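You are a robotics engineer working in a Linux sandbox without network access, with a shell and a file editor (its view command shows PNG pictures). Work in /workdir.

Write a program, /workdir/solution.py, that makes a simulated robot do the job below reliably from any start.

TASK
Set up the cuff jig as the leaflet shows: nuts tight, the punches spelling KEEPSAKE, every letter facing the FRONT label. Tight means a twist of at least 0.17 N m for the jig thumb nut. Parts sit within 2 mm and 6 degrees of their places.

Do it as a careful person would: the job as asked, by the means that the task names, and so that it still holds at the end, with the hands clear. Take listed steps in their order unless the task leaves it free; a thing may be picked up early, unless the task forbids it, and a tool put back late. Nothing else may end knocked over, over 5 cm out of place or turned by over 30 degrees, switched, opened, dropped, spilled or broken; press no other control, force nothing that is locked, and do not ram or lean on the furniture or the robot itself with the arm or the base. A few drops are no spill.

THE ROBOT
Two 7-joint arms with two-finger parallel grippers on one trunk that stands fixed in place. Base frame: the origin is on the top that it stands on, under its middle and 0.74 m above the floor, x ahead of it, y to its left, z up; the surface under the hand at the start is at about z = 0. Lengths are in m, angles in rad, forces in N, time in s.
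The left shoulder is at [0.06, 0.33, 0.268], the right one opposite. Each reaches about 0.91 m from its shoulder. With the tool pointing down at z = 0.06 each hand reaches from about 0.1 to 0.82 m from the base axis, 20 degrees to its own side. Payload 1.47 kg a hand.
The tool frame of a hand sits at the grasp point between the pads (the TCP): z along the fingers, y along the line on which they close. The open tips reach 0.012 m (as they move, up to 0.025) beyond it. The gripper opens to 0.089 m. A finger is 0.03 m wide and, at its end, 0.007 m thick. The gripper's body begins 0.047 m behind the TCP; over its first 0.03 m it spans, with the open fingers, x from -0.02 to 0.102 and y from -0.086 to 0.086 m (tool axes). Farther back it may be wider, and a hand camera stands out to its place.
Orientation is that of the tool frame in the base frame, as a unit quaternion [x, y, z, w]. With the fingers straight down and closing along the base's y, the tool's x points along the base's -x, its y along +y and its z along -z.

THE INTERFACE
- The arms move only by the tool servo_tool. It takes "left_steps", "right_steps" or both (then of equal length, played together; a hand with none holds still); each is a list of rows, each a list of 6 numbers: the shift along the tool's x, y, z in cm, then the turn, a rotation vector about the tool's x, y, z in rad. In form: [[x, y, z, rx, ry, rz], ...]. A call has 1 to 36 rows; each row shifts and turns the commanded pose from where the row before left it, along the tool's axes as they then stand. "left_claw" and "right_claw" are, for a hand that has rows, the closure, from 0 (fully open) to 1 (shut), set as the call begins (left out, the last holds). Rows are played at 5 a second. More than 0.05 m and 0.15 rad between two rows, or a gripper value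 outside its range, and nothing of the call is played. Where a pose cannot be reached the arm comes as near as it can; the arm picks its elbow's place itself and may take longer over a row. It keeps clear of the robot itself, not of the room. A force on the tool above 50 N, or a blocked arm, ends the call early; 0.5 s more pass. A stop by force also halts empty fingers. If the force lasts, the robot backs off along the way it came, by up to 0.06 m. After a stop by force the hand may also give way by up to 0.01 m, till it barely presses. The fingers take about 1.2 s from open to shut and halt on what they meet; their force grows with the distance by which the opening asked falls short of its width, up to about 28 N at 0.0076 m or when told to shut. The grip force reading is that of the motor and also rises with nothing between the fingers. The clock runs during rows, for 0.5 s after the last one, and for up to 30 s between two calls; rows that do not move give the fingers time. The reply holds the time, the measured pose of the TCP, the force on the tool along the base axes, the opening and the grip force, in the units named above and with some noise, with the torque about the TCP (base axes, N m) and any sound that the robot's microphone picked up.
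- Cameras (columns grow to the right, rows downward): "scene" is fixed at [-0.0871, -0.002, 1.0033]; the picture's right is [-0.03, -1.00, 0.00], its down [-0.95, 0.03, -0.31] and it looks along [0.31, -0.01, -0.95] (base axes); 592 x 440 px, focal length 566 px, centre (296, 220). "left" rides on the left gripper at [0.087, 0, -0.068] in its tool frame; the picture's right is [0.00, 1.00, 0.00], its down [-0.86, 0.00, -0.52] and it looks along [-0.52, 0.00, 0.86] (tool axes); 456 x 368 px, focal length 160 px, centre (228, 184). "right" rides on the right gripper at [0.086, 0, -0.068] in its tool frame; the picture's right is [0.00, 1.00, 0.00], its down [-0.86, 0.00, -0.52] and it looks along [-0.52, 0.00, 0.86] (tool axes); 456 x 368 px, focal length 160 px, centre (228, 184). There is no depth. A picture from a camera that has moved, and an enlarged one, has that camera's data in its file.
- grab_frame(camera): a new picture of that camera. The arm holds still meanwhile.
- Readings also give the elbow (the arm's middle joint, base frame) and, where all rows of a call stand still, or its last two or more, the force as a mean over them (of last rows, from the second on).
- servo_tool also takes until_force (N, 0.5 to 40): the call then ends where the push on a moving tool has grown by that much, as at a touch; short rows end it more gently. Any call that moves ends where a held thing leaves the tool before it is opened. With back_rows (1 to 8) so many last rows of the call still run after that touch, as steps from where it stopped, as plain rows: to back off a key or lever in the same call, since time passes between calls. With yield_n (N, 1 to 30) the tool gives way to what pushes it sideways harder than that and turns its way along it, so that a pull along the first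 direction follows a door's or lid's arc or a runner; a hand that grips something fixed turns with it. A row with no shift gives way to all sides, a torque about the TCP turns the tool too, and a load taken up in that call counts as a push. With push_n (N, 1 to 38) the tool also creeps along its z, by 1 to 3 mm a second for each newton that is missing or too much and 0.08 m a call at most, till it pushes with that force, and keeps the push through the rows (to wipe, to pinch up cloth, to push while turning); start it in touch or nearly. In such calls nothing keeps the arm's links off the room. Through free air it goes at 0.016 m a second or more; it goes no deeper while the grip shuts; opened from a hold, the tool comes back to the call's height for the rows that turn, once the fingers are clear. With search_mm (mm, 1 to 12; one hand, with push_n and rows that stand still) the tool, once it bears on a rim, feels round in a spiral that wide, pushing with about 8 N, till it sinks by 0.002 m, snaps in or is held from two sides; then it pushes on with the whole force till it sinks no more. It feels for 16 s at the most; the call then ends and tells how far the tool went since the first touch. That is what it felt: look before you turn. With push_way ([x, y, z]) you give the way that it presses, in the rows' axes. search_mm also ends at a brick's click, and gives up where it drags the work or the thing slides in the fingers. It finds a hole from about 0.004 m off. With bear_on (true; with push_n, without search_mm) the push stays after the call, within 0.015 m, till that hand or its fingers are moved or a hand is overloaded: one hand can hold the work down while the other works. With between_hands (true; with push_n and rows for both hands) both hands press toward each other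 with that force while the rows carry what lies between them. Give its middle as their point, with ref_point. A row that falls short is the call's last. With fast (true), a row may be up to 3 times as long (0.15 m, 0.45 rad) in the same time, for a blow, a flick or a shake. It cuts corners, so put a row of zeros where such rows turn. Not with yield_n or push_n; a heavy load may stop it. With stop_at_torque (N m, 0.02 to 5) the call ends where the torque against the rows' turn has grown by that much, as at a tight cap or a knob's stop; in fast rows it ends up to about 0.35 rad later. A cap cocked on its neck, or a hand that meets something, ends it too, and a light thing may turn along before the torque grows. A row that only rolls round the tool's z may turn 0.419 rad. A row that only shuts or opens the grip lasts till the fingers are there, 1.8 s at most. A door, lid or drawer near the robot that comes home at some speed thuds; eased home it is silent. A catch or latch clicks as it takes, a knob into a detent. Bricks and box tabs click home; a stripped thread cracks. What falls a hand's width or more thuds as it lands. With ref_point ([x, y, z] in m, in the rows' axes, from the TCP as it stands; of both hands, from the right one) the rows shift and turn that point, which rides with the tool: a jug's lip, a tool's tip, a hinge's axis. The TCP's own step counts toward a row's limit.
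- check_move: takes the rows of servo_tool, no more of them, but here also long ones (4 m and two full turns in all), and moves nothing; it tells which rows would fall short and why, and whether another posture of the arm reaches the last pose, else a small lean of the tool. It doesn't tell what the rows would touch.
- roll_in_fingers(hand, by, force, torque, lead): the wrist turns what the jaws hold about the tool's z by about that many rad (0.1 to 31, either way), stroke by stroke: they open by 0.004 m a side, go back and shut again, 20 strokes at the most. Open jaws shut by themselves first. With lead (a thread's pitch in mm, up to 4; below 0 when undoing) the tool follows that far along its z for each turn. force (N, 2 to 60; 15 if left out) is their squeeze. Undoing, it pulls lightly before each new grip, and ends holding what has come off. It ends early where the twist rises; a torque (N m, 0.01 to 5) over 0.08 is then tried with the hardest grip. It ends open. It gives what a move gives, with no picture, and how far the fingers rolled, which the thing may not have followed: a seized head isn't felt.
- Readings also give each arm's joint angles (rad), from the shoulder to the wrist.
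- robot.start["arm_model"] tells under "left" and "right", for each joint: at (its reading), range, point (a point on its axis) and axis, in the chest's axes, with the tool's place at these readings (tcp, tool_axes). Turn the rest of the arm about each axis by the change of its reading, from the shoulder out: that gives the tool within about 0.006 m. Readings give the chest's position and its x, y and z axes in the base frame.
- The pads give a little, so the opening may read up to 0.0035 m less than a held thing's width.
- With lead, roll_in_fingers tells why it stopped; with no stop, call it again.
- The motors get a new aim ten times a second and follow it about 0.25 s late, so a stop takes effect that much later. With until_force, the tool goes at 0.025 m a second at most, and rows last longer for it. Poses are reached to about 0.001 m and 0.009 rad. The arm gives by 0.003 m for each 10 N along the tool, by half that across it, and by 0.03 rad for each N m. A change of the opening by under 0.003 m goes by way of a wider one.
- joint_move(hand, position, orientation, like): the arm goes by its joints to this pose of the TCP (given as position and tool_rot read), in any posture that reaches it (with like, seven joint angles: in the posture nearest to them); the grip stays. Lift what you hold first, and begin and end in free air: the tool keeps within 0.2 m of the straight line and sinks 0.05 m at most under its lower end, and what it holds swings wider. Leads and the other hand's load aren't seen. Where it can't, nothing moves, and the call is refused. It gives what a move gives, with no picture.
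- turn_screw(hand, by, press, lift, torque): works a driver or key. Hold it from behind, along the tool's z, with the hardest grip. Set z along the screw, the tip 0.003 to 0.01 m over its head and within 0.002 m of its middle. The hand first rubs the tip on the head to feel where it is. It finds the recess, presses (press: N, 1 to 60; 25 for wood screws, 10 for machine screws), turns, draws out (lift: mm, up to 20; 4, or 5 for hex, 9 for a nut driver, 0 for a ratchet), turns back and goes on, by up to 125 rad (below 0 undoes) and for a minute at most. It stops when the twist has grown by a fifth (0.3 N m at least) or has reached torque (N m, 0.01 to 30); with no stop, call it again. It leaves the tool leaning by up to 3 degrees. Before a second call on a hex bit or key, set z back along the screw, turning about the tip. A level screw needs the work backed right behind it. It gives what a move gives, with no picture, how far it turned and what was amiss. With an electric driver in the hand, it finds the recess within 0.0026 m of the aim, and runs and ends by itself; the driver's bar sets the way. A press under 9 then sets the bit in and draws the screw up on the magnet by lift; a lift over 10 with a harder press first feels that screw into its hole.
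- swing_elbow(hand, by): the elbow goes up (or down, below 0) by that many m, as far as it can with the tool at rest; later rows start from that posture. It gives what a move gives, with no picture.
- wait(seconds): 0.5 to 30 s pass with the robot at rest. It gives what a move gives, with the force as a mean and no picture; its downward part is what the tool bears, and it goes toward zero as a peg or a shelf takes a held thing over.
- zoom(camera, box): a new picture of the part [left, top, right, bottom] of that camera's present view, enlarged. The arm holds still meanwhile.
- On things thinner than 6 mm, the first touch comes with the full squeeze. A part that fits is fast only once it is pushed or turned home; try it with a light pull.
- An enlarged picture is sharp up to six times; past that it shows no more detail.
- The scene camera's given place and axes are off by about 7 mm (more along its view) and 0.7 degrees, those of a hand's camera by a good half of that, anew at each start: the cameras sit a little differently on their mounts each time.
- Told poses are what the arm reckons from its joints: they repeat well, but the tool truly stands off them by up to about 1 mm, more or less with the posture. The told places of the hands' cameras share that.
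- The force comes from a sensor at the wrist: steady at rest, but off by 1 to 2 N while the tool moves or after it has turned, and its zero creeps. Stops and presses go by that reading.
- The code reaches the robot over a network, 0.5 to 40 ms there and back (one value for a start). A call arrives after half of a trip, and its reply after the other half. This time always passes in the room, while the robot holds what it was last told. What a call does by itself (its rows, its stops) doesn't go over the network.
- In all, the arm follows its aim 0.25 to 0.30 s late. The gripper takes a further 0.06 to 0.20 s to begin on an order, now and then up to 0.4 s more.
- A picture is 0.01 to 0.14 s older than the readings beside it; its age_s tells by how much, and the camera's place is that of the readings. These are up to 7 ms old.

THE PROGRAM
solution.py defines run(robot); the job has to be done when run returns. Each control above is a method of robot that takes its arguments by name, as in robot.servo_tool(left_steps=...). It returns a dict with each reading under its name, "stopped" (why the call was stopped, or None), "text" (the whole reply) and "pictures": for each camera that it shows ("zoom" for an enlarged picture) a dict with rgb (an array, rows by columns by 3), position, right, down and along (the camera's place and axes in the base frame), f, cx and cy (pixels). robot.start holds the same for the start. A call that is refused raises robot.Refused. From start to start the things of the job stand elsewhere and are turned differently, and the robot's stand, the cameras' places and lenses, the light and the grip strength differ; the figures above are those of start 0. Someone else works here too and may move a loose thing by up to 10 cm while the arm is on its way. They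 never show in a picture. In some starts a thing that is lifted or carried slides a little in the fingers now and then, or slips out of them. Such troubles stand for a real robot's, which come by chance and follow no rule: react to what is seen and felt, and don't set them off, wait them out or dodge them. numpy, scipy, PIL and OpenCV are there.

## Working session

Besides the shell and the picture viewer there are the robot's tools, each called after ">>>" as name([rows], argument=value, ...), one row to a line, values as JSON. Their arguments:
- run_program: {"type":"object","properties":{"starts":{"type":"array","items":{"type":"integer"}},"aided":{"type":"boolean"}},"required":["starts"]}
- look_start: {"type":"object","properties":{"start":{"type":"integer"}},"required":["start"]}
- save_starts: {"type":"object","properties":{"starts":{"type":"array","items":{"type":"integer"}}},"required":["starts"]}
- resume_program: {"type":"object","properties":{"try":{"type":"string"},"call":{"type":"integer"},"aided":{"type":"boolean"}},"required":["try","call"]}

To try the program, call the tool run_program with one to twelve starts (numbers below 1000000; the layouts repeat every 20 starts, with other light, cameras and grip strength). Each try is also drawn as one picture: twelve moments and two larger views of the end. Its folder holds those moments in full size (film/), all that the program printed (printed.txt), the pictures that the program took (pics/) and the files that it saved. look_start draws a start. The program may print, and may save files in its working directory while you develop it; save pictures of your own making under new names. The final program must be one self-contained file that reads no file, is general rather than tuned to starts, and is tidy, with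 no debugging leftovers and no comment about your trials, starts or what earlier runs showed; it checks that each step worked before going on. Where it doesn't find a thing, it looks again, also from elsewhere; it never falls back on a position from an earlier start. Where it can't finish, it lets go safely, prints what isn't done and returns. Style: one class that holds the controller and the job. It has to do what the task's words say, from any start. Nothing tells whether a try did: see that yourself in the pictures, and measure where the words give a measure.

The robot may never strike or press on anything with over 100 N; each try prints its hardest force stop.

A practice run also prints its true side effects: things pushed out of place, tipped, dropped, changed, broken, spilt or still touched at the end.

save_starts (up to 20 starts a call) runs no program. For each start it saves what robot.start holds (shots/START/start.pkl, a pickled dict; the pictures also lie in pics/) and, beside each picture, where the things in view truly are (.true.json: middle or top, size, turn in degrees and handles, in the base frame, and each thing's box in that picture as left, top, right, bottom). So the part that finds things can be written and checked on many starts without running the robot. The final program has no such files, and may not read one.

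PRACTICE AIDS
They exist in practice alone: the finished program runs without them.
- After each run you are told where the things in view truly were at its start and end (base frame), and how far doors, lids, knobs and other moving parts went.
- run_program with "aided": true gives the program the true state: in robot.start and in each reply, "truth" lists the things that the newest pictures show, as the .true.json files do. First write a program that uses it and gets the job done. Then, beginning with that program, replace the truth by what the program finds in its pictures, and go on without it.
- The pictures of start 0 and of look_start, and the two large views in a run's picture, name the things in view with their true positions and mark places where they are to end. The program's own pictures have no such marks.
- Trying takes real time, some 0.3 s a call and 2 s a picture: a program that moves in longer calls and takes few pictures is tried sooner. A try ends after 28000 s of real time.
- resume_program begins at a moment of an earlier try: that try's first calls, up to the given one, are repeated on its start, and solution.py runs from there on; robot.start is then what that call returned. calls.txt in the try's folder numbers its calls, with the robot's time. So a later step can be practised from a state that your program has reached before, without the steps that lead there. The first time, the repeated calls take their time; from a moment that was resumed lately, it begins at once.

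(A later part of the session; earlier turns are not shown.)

View /workdir/runs/029_start83/film.png

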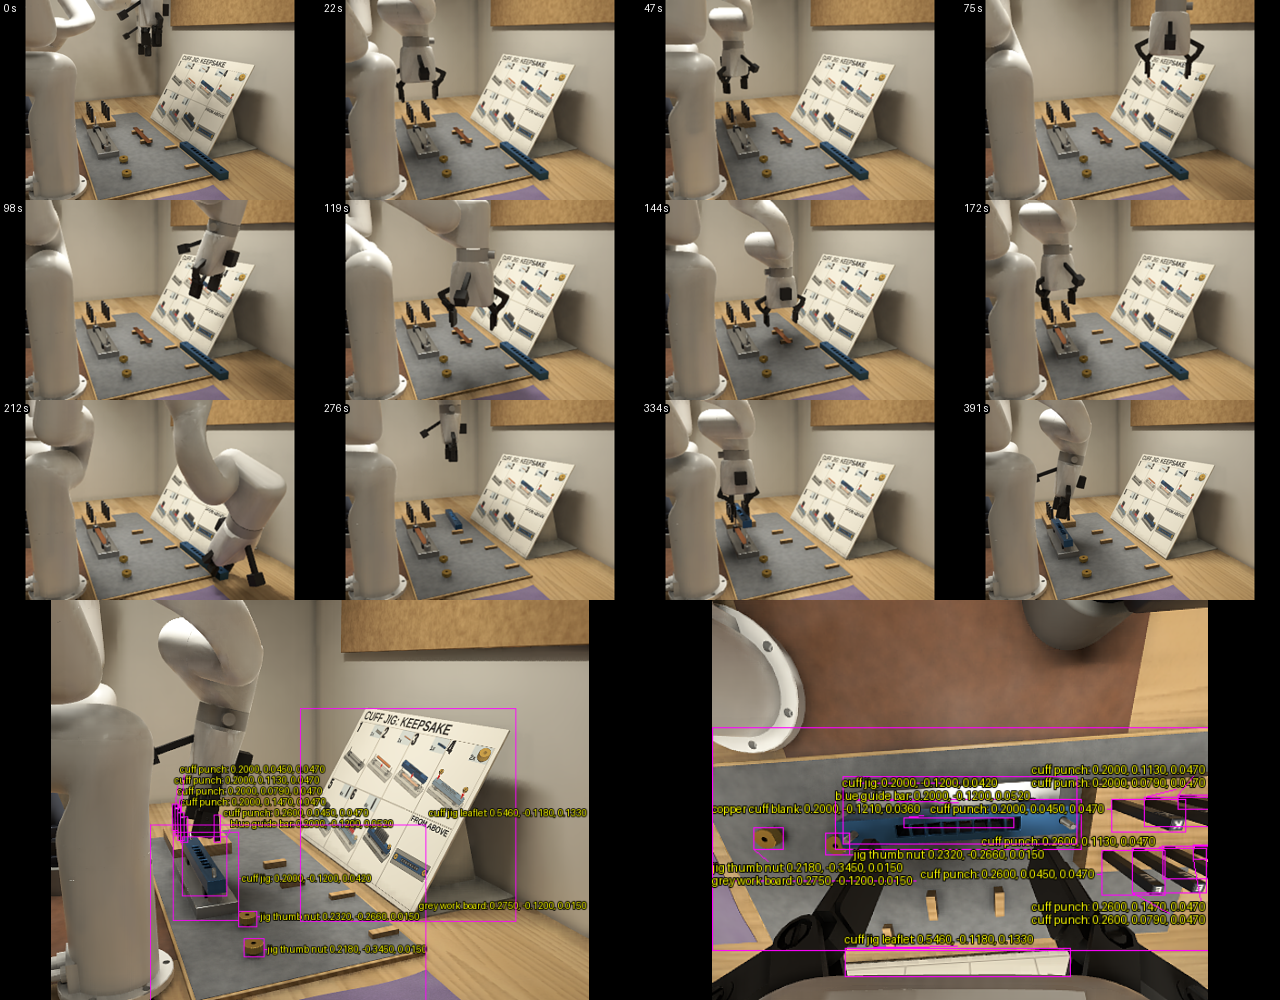

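```bash
cd /workdir && ls && wc -l src/* && cat build.sh && cat src/c_plan.py
```

```text
base.py
build.sh
cal.pkl
dv.py
e1.py
ed.py
geo.py
kin.py
lg.sh
m2.py
m3.py
m_jig.py
mkres.py
mont.py
off.py
par.pkl
pics
pk.py
rp.py
runs
shots
sm.sh
sol_027.py
solution.py
src
src_v1
src_v2
src_v3
src_v4
start0
t1.py
t10.py
t11.py
t12.py
t13.py
t14.py
t15.py
t2.py
t3.py
t4.py
t5.py
t6.py
t7.py
t8.py
t8b.py
t9.py
t_bar.py
t_cal.py
t_det.py
t_fing.py
t_let.py
t_pun.py
t_shape.py
v
   235 src/a_geo.py
   432 src/b_vis.py
    98 src/c_plan.py
   848 src/d_job.py
     4 src/s_one.py
     5 src/s_res.py
     3 src/s_survey.py
    92 src/z_dev.py
  1717 total
#!/bin/sh
# build.sh final | dev [scenario file]
cd /workdir
cat src/a_geo.py src/b_vis.py src/c_plan.py src/d_job.py > solution.py
[ "$1" = dev ] && cat src/z_dev.py $2 >> solution.py
python3 -c "import time;t=time.time();import solution;print('import ok',round(time.time()-t,1))"
# ---------------------------------------------------------------- grasps and room

def pads(depths, offsets, pitches=range(0, 360, 15)):
    """Ways to lay the pads on a spot: their pitch, how far the tips pass it, how far off their middle it is."""
    return {(pitch, depth, offset): depths[depth] + offsets[offset]
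            for pitch, depth, offset in product(pitches, depths, offsets)}


def handling(shape, closings, spots, ways, **traits):
    """Give a shape its traits and its grasps, which are tool poses in its frame.

    A grasp combines a closing (turn of the closing axis from y, width), a spot and a way to lay
    the pads on it.  Spots and ways are dictionaries of their costs.
    """
    rows = np.array([[*turn, *spot, pitch, -offset, 0, depth - fingertip(width), width, spots[spot] + cost]
                     for (turn, width), spot, ((pitch, depth, offset), cost) in product(closings, spots, ways.items())])
    poses = frame(rows[:, 3:6], rows[:, :3]) @ frame(turn=np.outer(rows[:, 6], [0, 1, 0])) @ frame(rows[:, 7:10])
    hull = np.vstack([line(a, b, 8)[:, :3] for a, b in edges_of(shape.bounds)])
    roomy = distance_to(hand_boxes(30)[6:], placed(inv(poses), hull)).min(1) > 6
    vars(shape).update(traits, grasps=poses[roomy], widths=rows[roomy, 10], costs=rows[roomy, 11])


def turns(*vectors):
    return frame(turn=vectors)


ON_RIM = frame(turn=[90, 0, 0]) @ yawed(np.arange(0, 360, 30))

# entry: how deep a part goes into its seat; short: how far above it the part may be let go;
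# alike: turns that change nothing; mistakes: poses that pictures confuse; stances: ways to
# stand it on the mat, the most useful first.
handling(BLANK, [(UP * yaw, 16) for yaw in (0, 180)],
         {(x, 0, 0): abs(x) / 20 for x in (0, -20, 20, -40, 40)},
         pads({7: 0, 4.5: 0.3}, {0: 0}) | pads({1: 3}, {-15: 0, 15: 0}, (150, 160, 200, 210)),
         entry=4.0, short=1.3, alike=yawed([0, 180]), mistakes=frame([[0, 0, -2], [0, 0, 2]]),
         stances=[turns([0, 0, 0])])
handling(BAR, [(UP * yaw, 26) for yaw in (0, 180)] + [((90 * s, 0, 0), 20) for s in SIDES],
         {(x, 0, 0): abs(x) / 20 for x in range(-80, 81, 20)}, pads({5: 0, 1: 0.7, -3: 2}, {0: 0}),
         entry=33.0, short=2.5, alike=yawed([0, 180]), mistakes=turns([90, 0, 0]),
         stances=[turns([0, 0, 0]), turns([0, 90, 0], [0, -90, 0]), turns([180, 0, 0], [90, 0, 0], [-90, 0, 0])])
handling(NUT, [(UP * yaw, 23.4) for yaw in range(0, 360, 15)],
         {(0, 0, 2.5): 0}, pads({6: 0, 3: 0.5, 0: 1.5}, {0: 0, -6: 0.5, 6: 0.5, -11: 1.5, 11: 1.5}),
         entry=7.0, short=3.0, alike=yawed(np.arange(0, 360, 30)), mistakes=frame([[0, 0, 5]], [180, 0, 0]),
         stances=[turns([0, 0, 0]), np.vstack([ON_RIM, raised(ON_RIM, 7)]), turns([180, 0, 0])])
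handling(PUNCH, [(UP * yaw, 10) for yaw in range(0, 360, 90)],
         {(0, 0, 25): 0, (0, 0, 10): 0.6, (0, 0, -5): 1.5},
         pads({10: 0, 4: 0.5, 0.5: 1, -2: 2.5}, {0: 0, -10: 0.3, 10: 0.3}),
         entry=25.0, short=6.0, alike=yawed([0]), mistakes=frame([[0, 0, 8.2]], [180, 0, 0]),
         stances=[frame(turn=[90, 0, 0]) @ QUARTER_TURNS])

MAP_CORNER, MAP_SIZE = np.array([-100, -850]), np.array([1000, 1600])


def map_cell(points):
    """Indices into a map of the table, which has cells of 1 mm."""
    index = (np.rint(points[..., :2]).astype(int) - MAP_CORNER).clip(0, MAP_SIZE - 1)
    return index[..., 0], index[..., 1]


def headroom(heights, poses, points):
    """How far the points, given in the poses' frames, stay above a height map."""
    where = placed(poses, points)
    return (where[..., 2] - heights[map_cell(where)]).min()


@cache
def hand_skin(width, gap):
    """Points on the fingers, from shut on a part to a gap beside it, and on the rest of the hand."""
    shut, opened = hand_boxes(width), hand_boxes(min(width + 2 * gap, 89))
    boxes = np.stack([np.minimum(shut, opened)[..., 0], np.maximum(shut, opened)[..., 1]], -1)
    return np.vstack([skin(box, 4) for box in boxes[:4]]), np.vstack([skin(box, 12) for box in boxes[4:]])


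def backed(tool, distance):
    """The tool drawn upward in the plane of its pads."""
    return frame(distance * unit(UP - tool[2, 1] * tool[:3, 1])) @ tool


def levelled(pose, axes, limit=6):
    """The pose with those of its axes that are nearly level made level."""
    for axis in axes:
        slope = np.degrees(np.arcsin(pose[2, axis].clip(-1, 1)))
        if abs(slope) < limit:
            pose = nudged(pose, np.r_[0, 0, 0, slope * unit(np.cross(UP, pose[:3, axis]))], np.eye(3))
    return pose


def target(plan):
    """Where a plan takes its part."""
    return plan.base.pose @ plan.place if plan.base else plan.place


def make_thing(name, shape, base=None, seat=(0, 0, 0), letter=None):
    """A thing of the job; a part has its seat on a base."""
    return Record(name=name, shape=shape, base=base, seat=frame(seat), letter=letter,
                  pose=None, mounted=False, tight=False, tries=0)
```

```bash
cd /workdir && cat src/a_geo.py
```

```text
"""Set up the cuff jig: blank, guide bar, two tight thumb nuts, punches that spell KEEPSAKE.

Lengths are in mm, turns in degrees, poses are 4x4 matrices in the base frame.  Things are
found by matching the edges of their shapes in pictures of the working hand's camera.
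"""
from functools import cache
from itertools import chain, combinations, islice, product
from types import SimpleNamespace as Record

import cv2
import numpy as np
from numpy.linalg import inv, norm
from scipy.optimize import least_squares
from scipy.spatial.transform import Rotation

WORD = "KEEPSAKE"
TWIST = 0.25  # N m, safely over the 0.17 N m that counts as tight
UP = np.array([0.0, 0.0, 1.0])
SIDES = (-1, 1)


# ---------------------------------------------------------------- poses

def frame(shift=(0, 0, 0), turn=(0, 0, 0)):
    """Pose, or stack of poses, from a shift and a rotation vector."""
    shift, turn = np.broadcast_arrays(np.asarray(shift, float), np.radians(turn))
    pose = np.tile(np.eye(4), shift.shape[:-1] + (1, 1))
    axes = Rotation.from_rotvec(turn.reshape(-1, 3).copy()).as_matrix()
    pose[..., :3, :3] = axes.reshape(shift.shape + (3,))
    pose[..., :3, 3] = shift
    return pose


def yawed(degrees):
    return frame(turn=np.multiply.outer(degrees, UP))


QUARTER_TURNS = yawed([0, 90, 180, 270])


def raised(pose, height):
    return frame(UP * height) @ pose


def placed(pose, points):
    """Points (n x 3) given in a pose's frame, for one pose or a stack."""
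    return np.asarray(points, float) @ pose[..., :3, :3].swapaxes(-1, -2) + pose[..., None, :3, 3]


def turn_of(pose):
    return Rotation.from_matrix(pose[..., :3, :3]).as_rotvec(degrees=True)


def apart(a, b):
    """Distance and angle between two poses."""
    return norm(a[..., :3, 3] - b[..., :3, 3], axis=-1), norm(turn_of(inv(a) @ b), axis=-1)


def second(pair):
    return pair[1]


def unit(vectors):
    return vectors / (norm(vectors, axis=-1, keepdims=True) + 1e-12)


def along(start, end):
    """Frame at start with its x towards end and its y level."""
    pose = frame(start)
    x = unit(np.subtract(end, start))
    y = unit(np.cross(UP + [0, 1e-6, 0], x))
    pose[..., :3, :3] = np.stack([x, y, np.cross(x, y)], -1)
    return pose


def downward(position, yaw, pitch=0):
    """Tool pose with the fingers down; a positive pitch turns the camera more downward."""
    return frame(position, UP * yaw) @ frame(turn=[0, 180 + pitch, 0])


# ---------------------------------------------------------------- shapes

def line(a, b, step=3.0):
    """Samples (point, direction) of a straight edge."""
    a, b = np.array(a, float), np.array(b, float)
    count = int(np.clip(norm(b - a) / step, 3, 24))
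    share = (np.arange(count)[:, None] + 1) / (count + 1)
    return np.c_[a + share * (b - a), np.tile(unit(b - a), (count, 1))]


def loop(corners, step=3.0):
    return np.vstack([line(a, b, step) for a, b in zip(corners, np.roll(corners, 1, 0))])


def square(x, half_x, half_y, z):
    return np.array([[x + i * half_x, j * half_y, z] for i, j in ((-1, -1), (1, -1), (1, 1), (-1, 1))])


def circle(x, radius, z):
    angle = np.linspace(0, 2 * np.pi, int(8 + 2 * radius), endpoint=False)
    cos, sin, zero = np.cos(angle), np.sin(angle), 0 * angle
    return np.c_[x + radius * cos, radius * sin, z + zero, -sin, cos, zero]


def rounded(half_x, half_y, radius, z):
    """Samples of the outline of a rectangle with round corners."""
    corners, inner = circle(0, radius, z), np.array([half_x, half_y]) - radius
    corners[:, :2] += np.sign(corners[:, :2].round(3)) * inner
    sides = loop(square(0, half_x, half_y, z))
    return np.vstack([corners, sides[(abs(sides[:, :2]) < inner).any(1)]])


def corners_of(box):
    return np.array(list(product(*box)))


def edges_of(box):
    return [(a, b) for a, b in combinations(corners_of(box), 2) if np.sum(a != b) == 1]


def skin(box, step=3.0):
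    """Points all over the faces of a box."""
    axes = [np.linspace(low, high, int((high - low) / step) + 2) for low, high in box]
    grid = np.stack(np.meshgrid(*axes), -1).reshape(-1, 3)
    return grid[(grid[..., None] == np.array(box)).any((1, 2))]


def as_boxes(rows):
    return np.sort(np.array(rows, float).reshape(-1, 3, 2))


def make_shape(colour, boxes=(), rounds=(), marks=(), step=3.0):
    """A solid of boxes (x0, x1, y0, y1, z0, z1) and upright cylinders (x, radius, z0, z1)."""
    boxes = as_boxes(boxes)
    edges = [line(a, b, step) for box in boxes for a, b in edges_of(box)]
    edges += [circle(x, radius, z) for x, radius, *ends in rounds for z in ends]
    points = [skin(box) for box in boxes]
    points += [circle(x, radius, z)[:, :3] for x, radius, *ends in rounds for z in np.linspace(*ends, 8)]
    points = np.vstack(points + [mark[:, :3] for mark in marks])
    return Record(colour=colour, boxes=boxes, rounds=rounds, edges=np.vstack(edges + list(marks)),
                  points=points, bounds=np.c_[points.min(0), points.max(0)])


# The jig's x runs along the word, its y away from the FRONT label, its z up from its foot.
STUDS = (-92, 92)
SLOTS = 14 * (np.arange(len(WORD)) - 3.5)
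RACK_STANDS = frame(list(product((-51, -17, 17, 51), (-30, 30), [39])))
JIG = make_shape(
    "steel",
    [(-107.6, 107.6, -29.5, 29.5, 0, 17.5), (-76, 76, -6.7, 6.7, 17.4, 27)]
    + [(76 * s, 81 * s, -12.5, 12.5, 17.4, 31) for s in SIDES]
    + [(64 * s, 76 * s, 8.75 * t, 12.5 * t, 17.4, 31) for s in SIDES for t in SIDES],
    [(x, 10, 17.5, 33.5) for x in STUDS] + [(x, 3, 33.5, 66) for x in STUDS],
    [circle(x, 2, 67) for x in STUDS])
RACK = make_shape("wood", [(-74.2, 74.2, -53.2, 53.2, 0, 22)])
BLANK = make_shape("copper", [(-75, 75, -8, 8, -1, 1)])
BLANK.edges = np.vstack([rounded(75, 8, 5, z) for z in SIDES])
BAR = make_shape(
    "blue", [(-106, 106, -13, 13, -10, 10)],
    marks=[circle(x, 3.7, 10 * s) for x in STUDS for s in SIDES]
    + [loop(square(x, 5.35, 5.35, 10 * s)) for x in SLOTS for s in SIDES])
CHAMFERS = make_shape("blue", marks=[loop(square(x, 6.6, 6.6, 10)) for x in SLOTS])
NUT = make_shape("brass", rounds=[(0, 11.75, -2, 7), (0, 7, -7, -2)],
                 marks=[circle(0, 3.25, 7 * s) for s in SIDES])
PUNCH = make_shape(
    "dark", [(-4.9, 4.9, -4.9, 4.9, -26.8, 35)], step=2.0,
    marks=[loop(square(0, 3.3, 3.3, -35))]
    + [line(a, b) for a, b in zip(square(0, 3.3, 3.3, -35), square(0, 4.9, 4.9, -26.8))])


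def fingertip(opening):
    """How far the finger tips reach beyond the TCP."""
    return np.sqrt(55 ** 2 - (opening / 2 - 8.935) ** 2) - 30.04


def hand_boxes(opening):
    """The hand in its tool frame: finger plates, their backs, links, body and, last, the camera."""
    half, tip = opening / 2, fingertip(opening)
    return as_boxes(
        [(-16, 16, s * half, s * (half + 7), tip - 60, tip) for s in SIDES]
        + [(-11, 11, s * half, s * (half + 14.5), tip - 60, tip - 7) for s in SIDES]
        + [(-16, 16, s * half, s * max(half + 42, 64), -60, tip - 45) for s in SIDES]
        + [(-22, 22, -72, 72, -76, -46), (-55, 42, -72, 72, -140, -76), (-48, 48, -48, 48, -260, -140),
           (30, 120, -25, 25, -160, -52)])


def finger_shape(opening):
    """Edges of the finger plates that the hand's own camera sees."""
    ends = [((15, 1.5, -1.6), (15, 7, -1.6), 0.7), ((15, 7.55, -2), (15, 7.7, -16), 1.5),
            ((-14, 0.35, -1), (14, 0.35, -1), 2), ((-14, 0, -1), (-14, -0.5, -30), 2)]
    corner = np.array([0, opening / 2, fingertip(opening)])
    edges = [line((corner + a) * [1, s, 1], (corner + b) * [1, s, 1], step) for a, b, step in ends for s in SIDES]
    return make_shape("dark", marks=edges)


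# The camera's nominal place in the tool frame; its axes are right, down and along the view.
MOUNT = frame([86.6, 0, -67.4], [0, -31.165, 0]) @ yawed(90)


def blocked(points, eye, boxes, rounds=(), slack=0.2):
    """Which points are hidden from the eye by the solids, each shrunk by the slack."""
    ray = eye - points
    ray = np.where(abs(ray) < 1e-9, 1e-9, ray)
    hidden = np.zeros(len(points), bool)
    for box in boxes:
        a, b = (box[:, 0] + slack - points) / ray, (box[:, 1] - slack - points) / ray
        hidden |= np.minimum(a, b).max(1).clip(0) < np.maximum(a, b).min(1).clip(max=1)
    for x, radius, low, high in rounds:
        offset, length = points[:, :2] - [x, 0], (ray[:, :2] ** 2).sum(1)
        middle = -(offset * ray[:, :2]).sum(1) / length
        spread = np.sqrt((middle ** 2 - ((offset ** 2).sum(1) - (radius - slack) ** 2) / length).clip(0))
        a, b = (low + slack - points[:, 2]) / ray[:, 2], (high - slack - points[:, 2]) / ray[:, 2]
        enter = np.maximum(middle - spread, np.minimum(a, b)).clip(0)
        hidden |= enter < np.minimum(middle + spread, np.maximum(a, b))
    return hidden


def screened(points, eye, scene):
    """Which points are hidden from the eye by any (shape, pose) of the scene."""
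    hidden = np.zeros(len(points), bool)
    for shape, pose in scene:
        local = placed(inv(pose), np.vstack([points, eye]))
        hidden |= blocked(local[:-1], local[-1], shape.boxes, shape.rounds)
    return hidden


def distance_to(boxes, points):
    """Distance of points (... x 3) from the nearest box; negative inside."""
    result = np.full(points.shape[:-1], np.inf)
    for box in boxes:
        beyond = abs(points - box.mean(1)) - np.ptp(box, axis=1) / 2
        result = np.minimum(result, beyond.max(-1))
    return result
```

```bash
cd /workdir && sed -n 1,430p src/d_job.py
```

```text
class CuffJigJob:
    """The controller and the job.  One arm works at a time while the other is raised out of the way."""

    def __init__(self, robot):
        self.robot, self.state, self.hand = robot, robot.start, None
        self.arms = robot.start["arm_model"]
        self.chest = frame(1000 * np.array(self.state["chest position"]))
        self.chest[:3, :3] = np.transpose(self.state["chest axes"])
        self.shoulders = {hand: placed(self.chest, 1000 * np.array(arm["point"]))[0] for hand, arm in self.arms.items()}
        self.columns = np.array([self.chest[:3, 3], *self.shoulders.values()])
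        self.mounts, self.grey, self.floor = {}, 1.0, 5.0
        self.ground, self.room = np.zeros(MAP_SIZE, np.float32), np.zeros(MAP_SIZE, np.float32)
        self.blocked_poses, self.load = [], np.zeros((0, 3))
        self.jig, self.rack = make_thing("jig", JIG), make_thing("rack", RACK)
        self.blank = make_thing("blank", BLANK, self.jig, (0, 0, 28))
        self.bar = make_thing("guide bar", BAR, self.jig, (0, 0, 44))
        self.nuts = [make_thing(side + " nut", NUT, self.jig, (x, 0, 67)) for side, x in zip(("left", "right"), STUDS)]
        self.punches = [make_thing(f"punch {i + 1} ({letter})", PUNCH, self.bar, (x, 0, 20), letter)
                        for i, (letter, x) in enumerate(zip(WORD, SLOTS))]
        self.parts = [self.blank, self.bar, *self.nuts, *self.punches]

    # ------------------------------------------------------------ arm

    @property
    def tool(self):
        turn = Rotation.from_quat(self.state[self.hand + "_tool_rot"]).as_rotvec(degrees=True)
        return frame(1000 * np.array(self.state[self.hand + "_position"]), turn)

    @property
    def opening(self):
        return 1000 * self.state[self.hand + "_gripper_width"]

    @property
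    def joints(self):
        return np.array(self.state[self.hand + "_joint angles"])

    def bearing(self, point):
        x, y = point[:2] - self.shoulders[self.hand][:2]
        return np.degrees(np.arctan2(y, x))

    def forward(self, joints):
        """The tool's pose at these joint angles, and the joints' axes and points."""
        arm = self.arms[self.hand]
        axes, points = np.array(arm["axis"]), 1000 * np.array(arm["point"])
        links = [self.chest]
        for link in frame(points, np.degrees(axes * (joints - arm["at"])[:, None])) @ frame(-points):
            links.append(links[-1] @ link)
        end = frame(1000 * np.array(arm["tcp"]))
        end[:3, :3] = np.transpose(arm["tool_axes"])
        links = np.array(links[1:])
        return links[-1] @ end, np.einsum("ijk,ik->ij", links[:, :3, :3], axes), placed(links, points[:, None])[:, 0]

    def posture(self, pose):
        """Joint angles with an upright elbow for a tool pose, and how far they stay from trouble (rad)."""
        arm = self.arms[self.hand]
        joints = np.array([arm["axis"][0][2] * np.radians(self.bearing(pose[:3, 3])), 0, 0, 2, 0, 1.14, 0])
        now, axes, _ = self.forward(joints)
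        twist = inv(now) @ pose
        joints[6] = np.arctan2(twist[1, 0] - twist[0, 1], twist[0, 0] + twist[1, 1]) * (axes[6] @ now[:3, 2])
        for _ in range(25):
            now, axes, points = self.forward(joints)
            miss = np.r_[pose[:3, 3] - now[:3, 3], 200 * np.radians(turn_of(pose @ inv(now)))]
            if norm(miss) < 0.5:
                joints[6] = (joints[6] + np.pi) % (2 * np.pi) - np.pi
                low, high = np.transpose(arm["range"])
                spare = np.minimum(joints - low, high - joints) - [0, 0, 0, 0, 0.2, 0.1, 0.2]
                return joints, min(spare.min(), joints[3] - 0.5, joints[5] - 0.1)
            slopes = np.c_[np.cross(axes, now[:3, 3] - points), 200 * axes].T * [1, 1, 0, 1, 1, 1, 1]
            step = slopes.T @ np.linalg.solve(slopes @ slopes.T + 50 * np.eye(6), miss)
            joints = joints + step / max(1, 2 * abs(step).max())
        return joints, -1.0

    def servo(self, path, opening=None, pace=35.0, **guards):
        """Take the tool through the poses at pace mm a row; True if nothing stopped it."""
        rows, at = [], self.tool
        for goal in path:
            distance, angle = apart(at, goal)
            count = int(max(distance / pace, angle / 7)) + 1
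            shift, turn = (goal[:3, 3] - at[:3, 3]) / count, turn_of(inv(at) @ goal) / count
            for _ in range(count):
                rows.append(np.r_[shift @ at[:3, :3] / 10, np.radians(turn)].tolist())
                at = frame(shift) @ at @ frame(turn=turn)
        rows = rows or [[0.0] * 6]
        if opening is not None:
            guards[self.hand + "_claw"] = float(np.clip(1 - opening / 89, 0, 1))
        for first in range(0, len(rows), 36):
            self.state = self.robot.servo_tool(**{self.hand + "_steps": rows[first:first + 36]}, **guards)
            if self.state["stopped"]:
                return False
        return True

    def grip(self, opening):
        self.servo([], opening)

    def ease(self, goal):
        """Go to a pose among things; at a touch back off a little and return False."""
        arrived = self.servo([goal], pace=5, until_force=6)
        if not arrived:
            self.servo([raised(self.tool, 3)])
        return arrived

    def settle(self, goal, within=0.4):
        """Go to a nearby pose and take out what the joints' friction leaves."""
        for _ in range(4):
            if max(apart(self.tool, goal)) < within or not self.ease(goal):
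                break

    def swing(self, pose, joints):
        try:
            self.state = self.robot.joint_move(
                hand=self.hand, position=(pose[:3, 3] / 1000).tolist(), like=joints.tolist(),
                orientation=Rotation.from_matrix(pose[:3, :3]).as_quat().tolist())
        except self.robot.Refused:
            return False
        return not self.state["stopped"]

    def route(self, goal, margin):
        """Poses on the joints' way to above a goal, high enough for the hand and what it holds."""
        points = np.vstack([*hand_skin(round(self.opening), 3), self.load])
        path = np.array([self.forward(joints)[0] for joints in np.linspace(self.joints, self.posture(goal)[0], 25)])
        path[0], path[-1] = self.tool, goal
        own = np.linspace(path[0, 2, 3], path[-1, 2, 3], len(path))
        path[:, 2, 3] = 0
        path[:, 2, 3] = own.clip(margin - headroom(self.relief(margin), path, points))
        return path

    def travel(self, goal):
        """Bring the hand to a pose, or as low over it as is safe; False if the arm can't."""
        path = self.route(goal, 30)
        joints, spare = self.posture(path[-1])
        if spare < 0.03:
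            return False
        if apart(self.tool, path[0])[0] > 3:
            self.servo(path[:1])
        return self.swing(path[-1], joints)

    def use(self, hand):
        """Raise the other arm out of the way and go on with this one."""
        if hand == self.hand:
            return
        self.hand = "left" if hand == "right" else "right"
        self.withdraw()
        twist = self.joints[2]
        joints = np.array([0.45 - twist, 0, twist, 0.35, 0, 1.9, self.joints[6]])
        if not self.swing(self.forward(joints)[0], joints):
            raise RuntimeError(f"the {self.hand} arm can't be raised out of the way")
        self.hand = hand
        self.grip(89)
        if hand in self.mounts:
            self.locate(self.jig)
        else:
            self.calibrate()

    def withdraw(self):
        if self.tool[2, 3] < 230:
            self.servo([raised(self.tool, 250 - self.tool[2, 3])])

    # ------------------------------------------------------------ what is known of the table

    def scene(self, *without):
        """(shape, pose) of the things whose places are known."""
        return [(thing.shape, thing.pose) for thing in [self.jig, self.rack, *self.parts]
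                if thing.pose is not None and thing not in without]

    def relief(self, margin, without=None, column_radius=47):
        """Height map of the table, the robot's columns and the known things, widened by a margin."""
        heights = self.ground.copy()
        columns = [top + circle(0, column_radius, 0)[:, :3] for top in self.columns]
        points = np.vstack(columns + [placed(pose, shape.points) for shape, pose in self.scene(without)])
        np.maximum.at(heights, map_cell(points), points[:, 2])
        heights = cv2.morphologyEx(heights, cv2.MORPH_CLOSE, np.ones((5, 5)))
        return cv2.dilate(heights, np.ones((2 * margin + 1,) * 2))

    def racked(self, part):
        return part.pose is not None and apart(part.pose, self.rack.pose @ RACK_STANDS)[0].min() < 6

    def assembly(self, thing):
        """A thing and the parts that it carries."""
        return [thing] + [part for part in self.parts
                          if thing is self.jig and part.mounted or thing is self.rack and self.racked(part)]

    def members(self, thing):
        """(shape, pose in the thing's frame) of its assembly."""
        parts = self.assembly(thing)[1:]
        return [(thing.shape, np.eye(4))] + [(part.shape, inv(thing.pose) @ part.pose) for part in parts]

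    def standing(self, pose):
        return raised(levelled(pose, (0, 1), 30), self.floor - pose[2, 3])

    def shift(self, thing, pose):
        for part in self.assembly(thing)[1:]:
            part.pose = pose @ inv(thing.pose) @ part.pose
        thing.pose = pose

    # ------------------------------------------------------------ looking

    def photograph(self, points, margin=12):
        """An enlarged picture, from where the hand is, of the points and a margin round them."""
        mount, full = self.mounts.get(self.hand, MOUNT), self.robot.start["pictures"][self.hand]
        size = np.array(full["rgb"].shape[1::-1])
        view = Record(camera=self.tool @ mount, f=full["f"], centre=size / 2)
        pixels = project(view, points[:, None] + margin * square(0, 1, 1, 0)).reshape(-1, 2).clip(0, size)
        half = size / 2 * np.clip((np.ptp(pixels, axis=0) / size).max(), 1 / 6, 1)
        middle = ((pixels.min(0) + pixels.max(0)) / 2).clip(half, size - half)
        box = np.rint(np.r_[middle - half, middle + half]).astype(int).tolist()
        picture = self.robot.zoom(camera=self.hand, box=box)["pictures"]["zoom"]
        # The picture's axes tell the tool's turn more finely than the arm's reading does.
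        axes = np.c_[picture["right"], picture["down"], picture["along"]] @ MOUNT[:3, :3].T
        tool = frame(self.tool[:3, 3], Rotation.from_matrix(axes).as_rotvec(degrees=True))
        return make_shot(picture, tool, mount, self.opening, self.grey)

    def close_ups(self, shape, poses):
        """Pictures that show a shape at all of the poses: one for each half if it is long."""
        corners = corners_of(shape.bounds)
        halves = [corners.clip([0, -99, -99]), corners.clip(None, [0, 99, 99])] if corners.max() > 50 else [corners]
        return [self.photograph(placed(np.array(poses), half).reshape(-1, 3)) for half in halves]

    def views(self, centre, yaws=None, height=135, pitch=0):
        """Turn the camera round a point, or the nearest one with room for that; yields at each view."""
        spots = centre + UP * height + np.mgrid[-300:301:10, -300:301:10, :1].reshape(3, -1).T
        reach = norm((spots - self.shoulders[self.hand])[:, :2], axis=1)
        room = norm((spots[:, None] - self.columns)[..., :2], axis=2).min(1)
        position = spots[np.argmin(norm((spots - centre)[:, :2], axis=1) + 999 * ((room < 222) | (reach > 680)))]
        for yaw in self.bearing(position) - np.array([300, 180, 60]) if yaws is None else yaws:
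            if self.travel(downward(position, yaw, pitch)):
                yield

    def orbit(self, centre, radius):
        ring = np.vstack([centre + circle(0, radius, 0)[:, :3], centre + UP * 40, centre - UP * 40])
        return [mask(self.photograph(ring, 0), self.load) for _ in self.views(centre)]

    def overviews(self):
        """Pairs of wide pictures of the table, from one place after another."""
        for x, y in ((340, -110), (360, -300), (360, 120)):
            centre = np.array([x, y, self.floor])
            yaws = self.bearing(centre) - np.array([40, 220])
            shots = [self.photograph(centre + square(0, 230, 420, 0)) for _ in self.views(centre, yaws, 335, 20)]
            if shots:
                yield shots

    def sightings(self, members, pose):
        """Pictures of the open fingers and the jig near a pose, each with the pose at which it seems to be."""
        shifts = frame(4 * np.vstack([np.zeros(3), np.eye(3), -np.eye(3)]))
        for _ in self.views(pose[:3, 3] + UP * 25, turn_of(pose)[2] + np.array([0, 90, 180, 270, 45, 225])):
            fingers = placed(self.tool, finger_shape(self.opening).points)
            shot = self.photograph(np.vstack([placed(pose, corners_of(JIG.bounds)), fingers]), 4)
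            found, scores = climb(JIG, np.array([pose] * 16), [shot], np.array([6, 6, 5, 0, 0, 1.5]), tries=60)
            guesses = [*shifts @ pose, *found[distinct(found, scores, 5, 3, 2)]]
            seen, quality = max((fit(members, guess, [shot], (9, 9, 9, 0.7, 0.7, 3)) for guess in guesses), key=second)
            if quality > 0.47:
                yield shot, seen

    def calibrate(self):
        """Find the jig, and measure on it how the camera sits on the hand."""
        known = [self.jig.pose] * (self.jig.pose is not None)
        spotted = (pose for shots in self.overviews() for pose in detect(JIG, shots[:1], self.floor, count=2)[0])
        members = self.members(self.jig)
        for pose in chain(known, spotted):
            pose = self.standing(pose) @ yawed(180 * any(pose[:3, 0] @ before[:3, 0] < 0 for before in known))
            seen = list(islice(self.sightings(members, pose), 4))
            if len(seen) >= 3:
                self.mounts[self.hand], pose = fit_mount(*zip(*seen), members)
                return self.shift(self.jig, levelled(pose, (0, 1)))
        raise RuntimeError("the jig was not found")

    def print_strength(self, yaw, height):
        """How much lettering shows on a long side of the jig; an undecided value if it can't be seen."""
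        face = self.jig.pose @ yawed(yaw) @ frame([0, -30, 9], [90, 0, 0])
        facing = np.degrees(np.arctan2(face[1, 2], face[0, 2]))
        for _ in self.views(self.jig.pose[:3, 3], facing + np.array([180, 155, 205]), height):
            shade = np.log(patch(self.photograph(placed(face, square(0, 20, 5, 0))), face, 18, 3).mean(0) + 12)
            return (shade - cv2.GaussianBlur(shade[None], (0, 0), 10)[0]).std()
        return 0.045

    def find_front(self):
        """Turn the jig's frame so that the lettered label is on its -y side."""
        for height in (135, 110, 160):
            front, back = (self.print_strength(yaw, height) for yaw in (0, 180))
            if max(front, back) > 1.5 * min(front, back):
                self.jig.pose = self.jig.pose @ yawed(180 * (back > front))
                return
            self.locate(self.jig)
        raise RuntimeError("the FRONT label was not found")

    def map_leaflet(self, shot, paper):
        """Note the leaflet, which rises from a straight foot behind the jig, as wide as its paper shows."""
        for ends in on_level(shot, segments(shot, "wood"), 0):
            run = ends[1] - ends[0]
            away = unit(np.cross(UP, run))
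            behind = away @ (ends[0] - self.jig.pose[:3, 3])
            away = away * np.sign(behind)
            beyond = cell(shot, project(shot, np.linspace(*ends) + 8 * away))
            if norm(run) > 100 and abs(behind) > 150 and away[0] > 0.7 and paper[beyond].mean() > 0.6:
                foot, rise = ends.mean(0) + np.outer(np.arange(-400, 400), unit(run)), away + 2 * UP
                shown = np.convolve(paper[cell(shot, project(shot, foot + 12 * rise))], np.ones(41), "same") > 5
                slope = (foot[shown] + np.multiply.outer(np.arange(190), rise)[:, None]).reshape(-1, 3)
                np.maximum.at(self.ground, map_cell(slope), slope[:, 2].clip(max=275))

    def map_table(self, shots):
        """Note the board, the bare parts of its mat, and the leaflet."""
        x, y = np.indices(MAP_SIZE // 2) * 2 + MAP_CORNER[:, None, None]
        grid, ring = np.dstack([x, y, 0 * x + self.floor]), placed(self.jig.pose, loop(square(0, 125, 50, 0))[:, :3])
        votes = np.zeros(x.shape)
        for shot in shots:
            tone = shot.log - np.median(shot.log[cell(shot, project(shot, ring))], 0)
            plain = np.ptp(tone, axis=2) < 0.2
            where = cell(shot, project(shot, grid))
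            votes += np.where(plain & (abs(tone[..., 1]) < 0.45), 1, -1.5)[where] * shot.clear[where]
            self.map_leaflet(shot, (np.ptp(tone, axis=2) < 0.25) & (tone[..., 1] > 0.1))
        bare = cv2.morphologyEx(np.uint8(votes > 0), cv2.MORPH_OPEN, np.ones((5, 5))).repeat(2, 0).repeat(2, 1)
        labels = cv2.connectedComponents(bare)[1]
        mat = np.uint8(labels == 1 + np.bincount(labels[map_cell(ring)], minlength=2)[1:].argmax())
        if mat.any():
            self.room = cv2.distanceTransform(mat, cv2.DIST_L2, 3)
            board = cv2.fillConvexPoly(0 * mat, cv2.convexHull(cv2.findNonZero(mat)), 1)
            self.ground = np.maximum(self.ground, np.float32(self.floor) * cv2.dilate(board, np.ones((11, 11))))

    def vacant(self, thing):
        """A test of poses for a thing: its core is above the table and clear of the other things."""
        size = np.ptp(thing.shape.bounds, axis=1)
        spine = np.eye(3)[size.argmax()] * (size.max() - size[1])
        core = np.outer(np.linspace(-0.4, 0.4, 7), spine) + thing.shape.bounds.mean(1)
        margin = min(size.min() / 2 - 2.5, 4.5)

        def test(poses):
            points = placed(poses, core)
            free = (points[..., 2] > (self.ground[map_cell(points)] - 40).clip(-3)).all(1)
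            for shape, pose in self.scene(thing) if thing.base else self.scene(thing, *self.parts):
                if not (thing.shape is PUNCH and (shape is RACK or shape is BAR)):
                    solid = shape.boxes if len(shape.boxes) else [shape.bounds]
                    free &= (distance_to(solid, placed(inv(pose), points)) < margin).sum(1) < 2
            return free
        return test

    def candidates(self, thing, guesses, shots):
        """The poses near rough guesses at which a thing's edges are met, best first."""
        shape, members, others = thing.shape, self.members(thing), self.scene(*self.assembly(thing))
        if thing.base:
            fits = [fit(members, guess, shots, scene=others) for guess in guesses]
            fits += [fit(members, pose @ mistake, shots, scene=others) for mistake in shape.mistakes
                     for pose, _ in sorted(fits, key=second)[-3 if shape is PUNCH else -1:]]
        else:
            leeway = (9, 9, 0.05, 0.02, 0.02, 9)
            fits = [fit(members, self.standing(guess), shots, leeway, scene=others) for guess in guesses]
        enough = 0.58 if shape is BLANK or shape is NUT else 0.45
        fits = [(pose, quality) for pose, quality in fits if quality > enough and self.vacant(thing)(pose[None])[0]]
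        if thing.letter:
            fits = [(pose, quality + 0.3 * max(lettering(turned, shots, others)[thing.letter][0]
                                               for turned in pose @ QUARTER_TURNS)) for pose, quality in fits]
        return [pose for pose, _ in sorted(fits, key=second, reverse=True)]

    def recognise(self, thing, guesses, shots):
        """The pose of a thing, from rough guesses and pictures from several sides, or None."""
        shape, before = thing.shape, self.jig.pose if thing.pose is None else thing.pose
        for pose in self.candidates(thing, guesses, shots):
            if shape is PUNCH:
                letter, pose = read_punch(pose, shots, self.scene(thing))
                if letter != thing.letter:
                    continue
                return pose
            if shape is NUT:
                return levelled(pose @ yawed(np.degrees(np.arctan2(pose[2, 1], pose[2, 0]))), (0, 2))
            if shape is BAR:
                evidence = chamfer_evidence(pose, shots) + 5 * pose[:3, 2] @ before[:3, 2]
                pose = levelled(pose @ frame(turn=[180 * (evidence < 0), 0, 0]), (1, 2), 2)
            if shape is BLANK:
                if max(coppery(pose, shot) for shot in shots) < 0.3:
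                    continue
                pose = levelled(pose @ frame(turn=[180 * (pose[2, 2] < 0), 0, 0]), (1,))
            return pose @ yawed(180 * (pose[:3, 0] @ self.jig.pose[:3, 0] < 0))
        return None

    def details(self, shape, pose):
        """Close pictures of what tells one side of a part from the other: a bar's slots, a punch's ends."""
        if shape is BAR:
            return [self.photograph(placed(pose, square(0, 18, 5, 0))) for _ in self.views(pose[:3, 3], None, 70, 15)]
        shots = []
        for end in placed(pose, np.outer(SIDES, UP * 35)):
            x, y, _ = pose[:3, 3] - end
            shots += [self.photograph(end[None], 20) for _ in self.views(end, [np.degrees(np.arctan2(y, x))], 60)]
        return shots

    def inspect(self, thing, centre):
        """Look for a thing round a point, from several sides; returns its pose or None."""
        shape = thing.shape
        shots = self.orbit(centre, np.ptp(shape.bounds) / 2 + (40 if shape is PUNCH or shape is NUT else 20))
        if len(shots) < 2:
            return None
        guesses = list(detect(shape, shots, self.floor, self.vacant(thing), 5)[0])
        if thing.pose is not None:
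            nearby, scores = climb(shape, np.array([thing.pose] * 12), shots, np.array([6, 6, 0.5, 0, 0, 3]))
            guesses += [thing.pose, nearby[scores.argmax()]]
        guesses = self.candidates(thing, guesses, shots)
        pose = self.recognise(thing, guesses, shots)
        if guesses and (shape is BAR and not thing.mounted or shape is PUNCH and pose is None):
            pose = self.recognise(thing, guesses, shots + self.details(shape, guesses[0]))
        return pose

    def places_to_look(self, thing, shots):
        """Where a thing was last known, what ever wider pictures suggest, and then the table bit by bit."""
        last = (self.jig if thing.pose is None else thing).pose[:3, 3]
        if thing.pose is not None:
            yield last
            shots = self.orbit(last, 100 + np.ptp(thing.shape.bounds) / 2)
        for wide in chain([shots], self.overviews()):
            poses, scores = detect(thing.shape, wide, self.floor, self.vacant(thing), 40) if wide else ([], [])
            if len(poses):
                yield from poses[distinct(poses, scores, 3, 50, 360), :3, 3]
        grid = np.array(list(product(range(130, 600, 100), range(-540, 400, 100), [self.floor + 15])))
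        yield from grid[np.argsort(norm(grid - last, axis=1))[:24]]

    def locate(self, thing, shots=()):
        """Find a thing wherever it is now."""
        for centre in self.places_to_look(thing, shots):
            pose = self.inspect(thing, centre)
            if pose is not None and norm((pose[:3, 3] - centre)[:2]) > 40:
                self.shift(thing, pose)
                pose = self.inspect(thing, pose[:3, 3])
            if pose is not None:
                return self.shift(thing, pose)
        raise RuntimeError(f"the {thing.name} was not found")

    def track(self, thing, shots, load=()):
        """A thing's pose in pictures from one place, or None if it is not where it was."""
        lean, scene = 2 if thing.shape is PUNCH else 0.05, [*self.scene(*self.assembly(thing)), *load]
        pose, quality = fit(self.members(thing), thing.pose, shots, (1, 1, 0.2, lean, lean, 2), scene=scene)
        return pose if quality > 0.38 and apart(pose, thing.pose)[0] < 4 else None

    def read_rack(self):
        """Find the punches that stand in the rack and share them out by their letters."""
```

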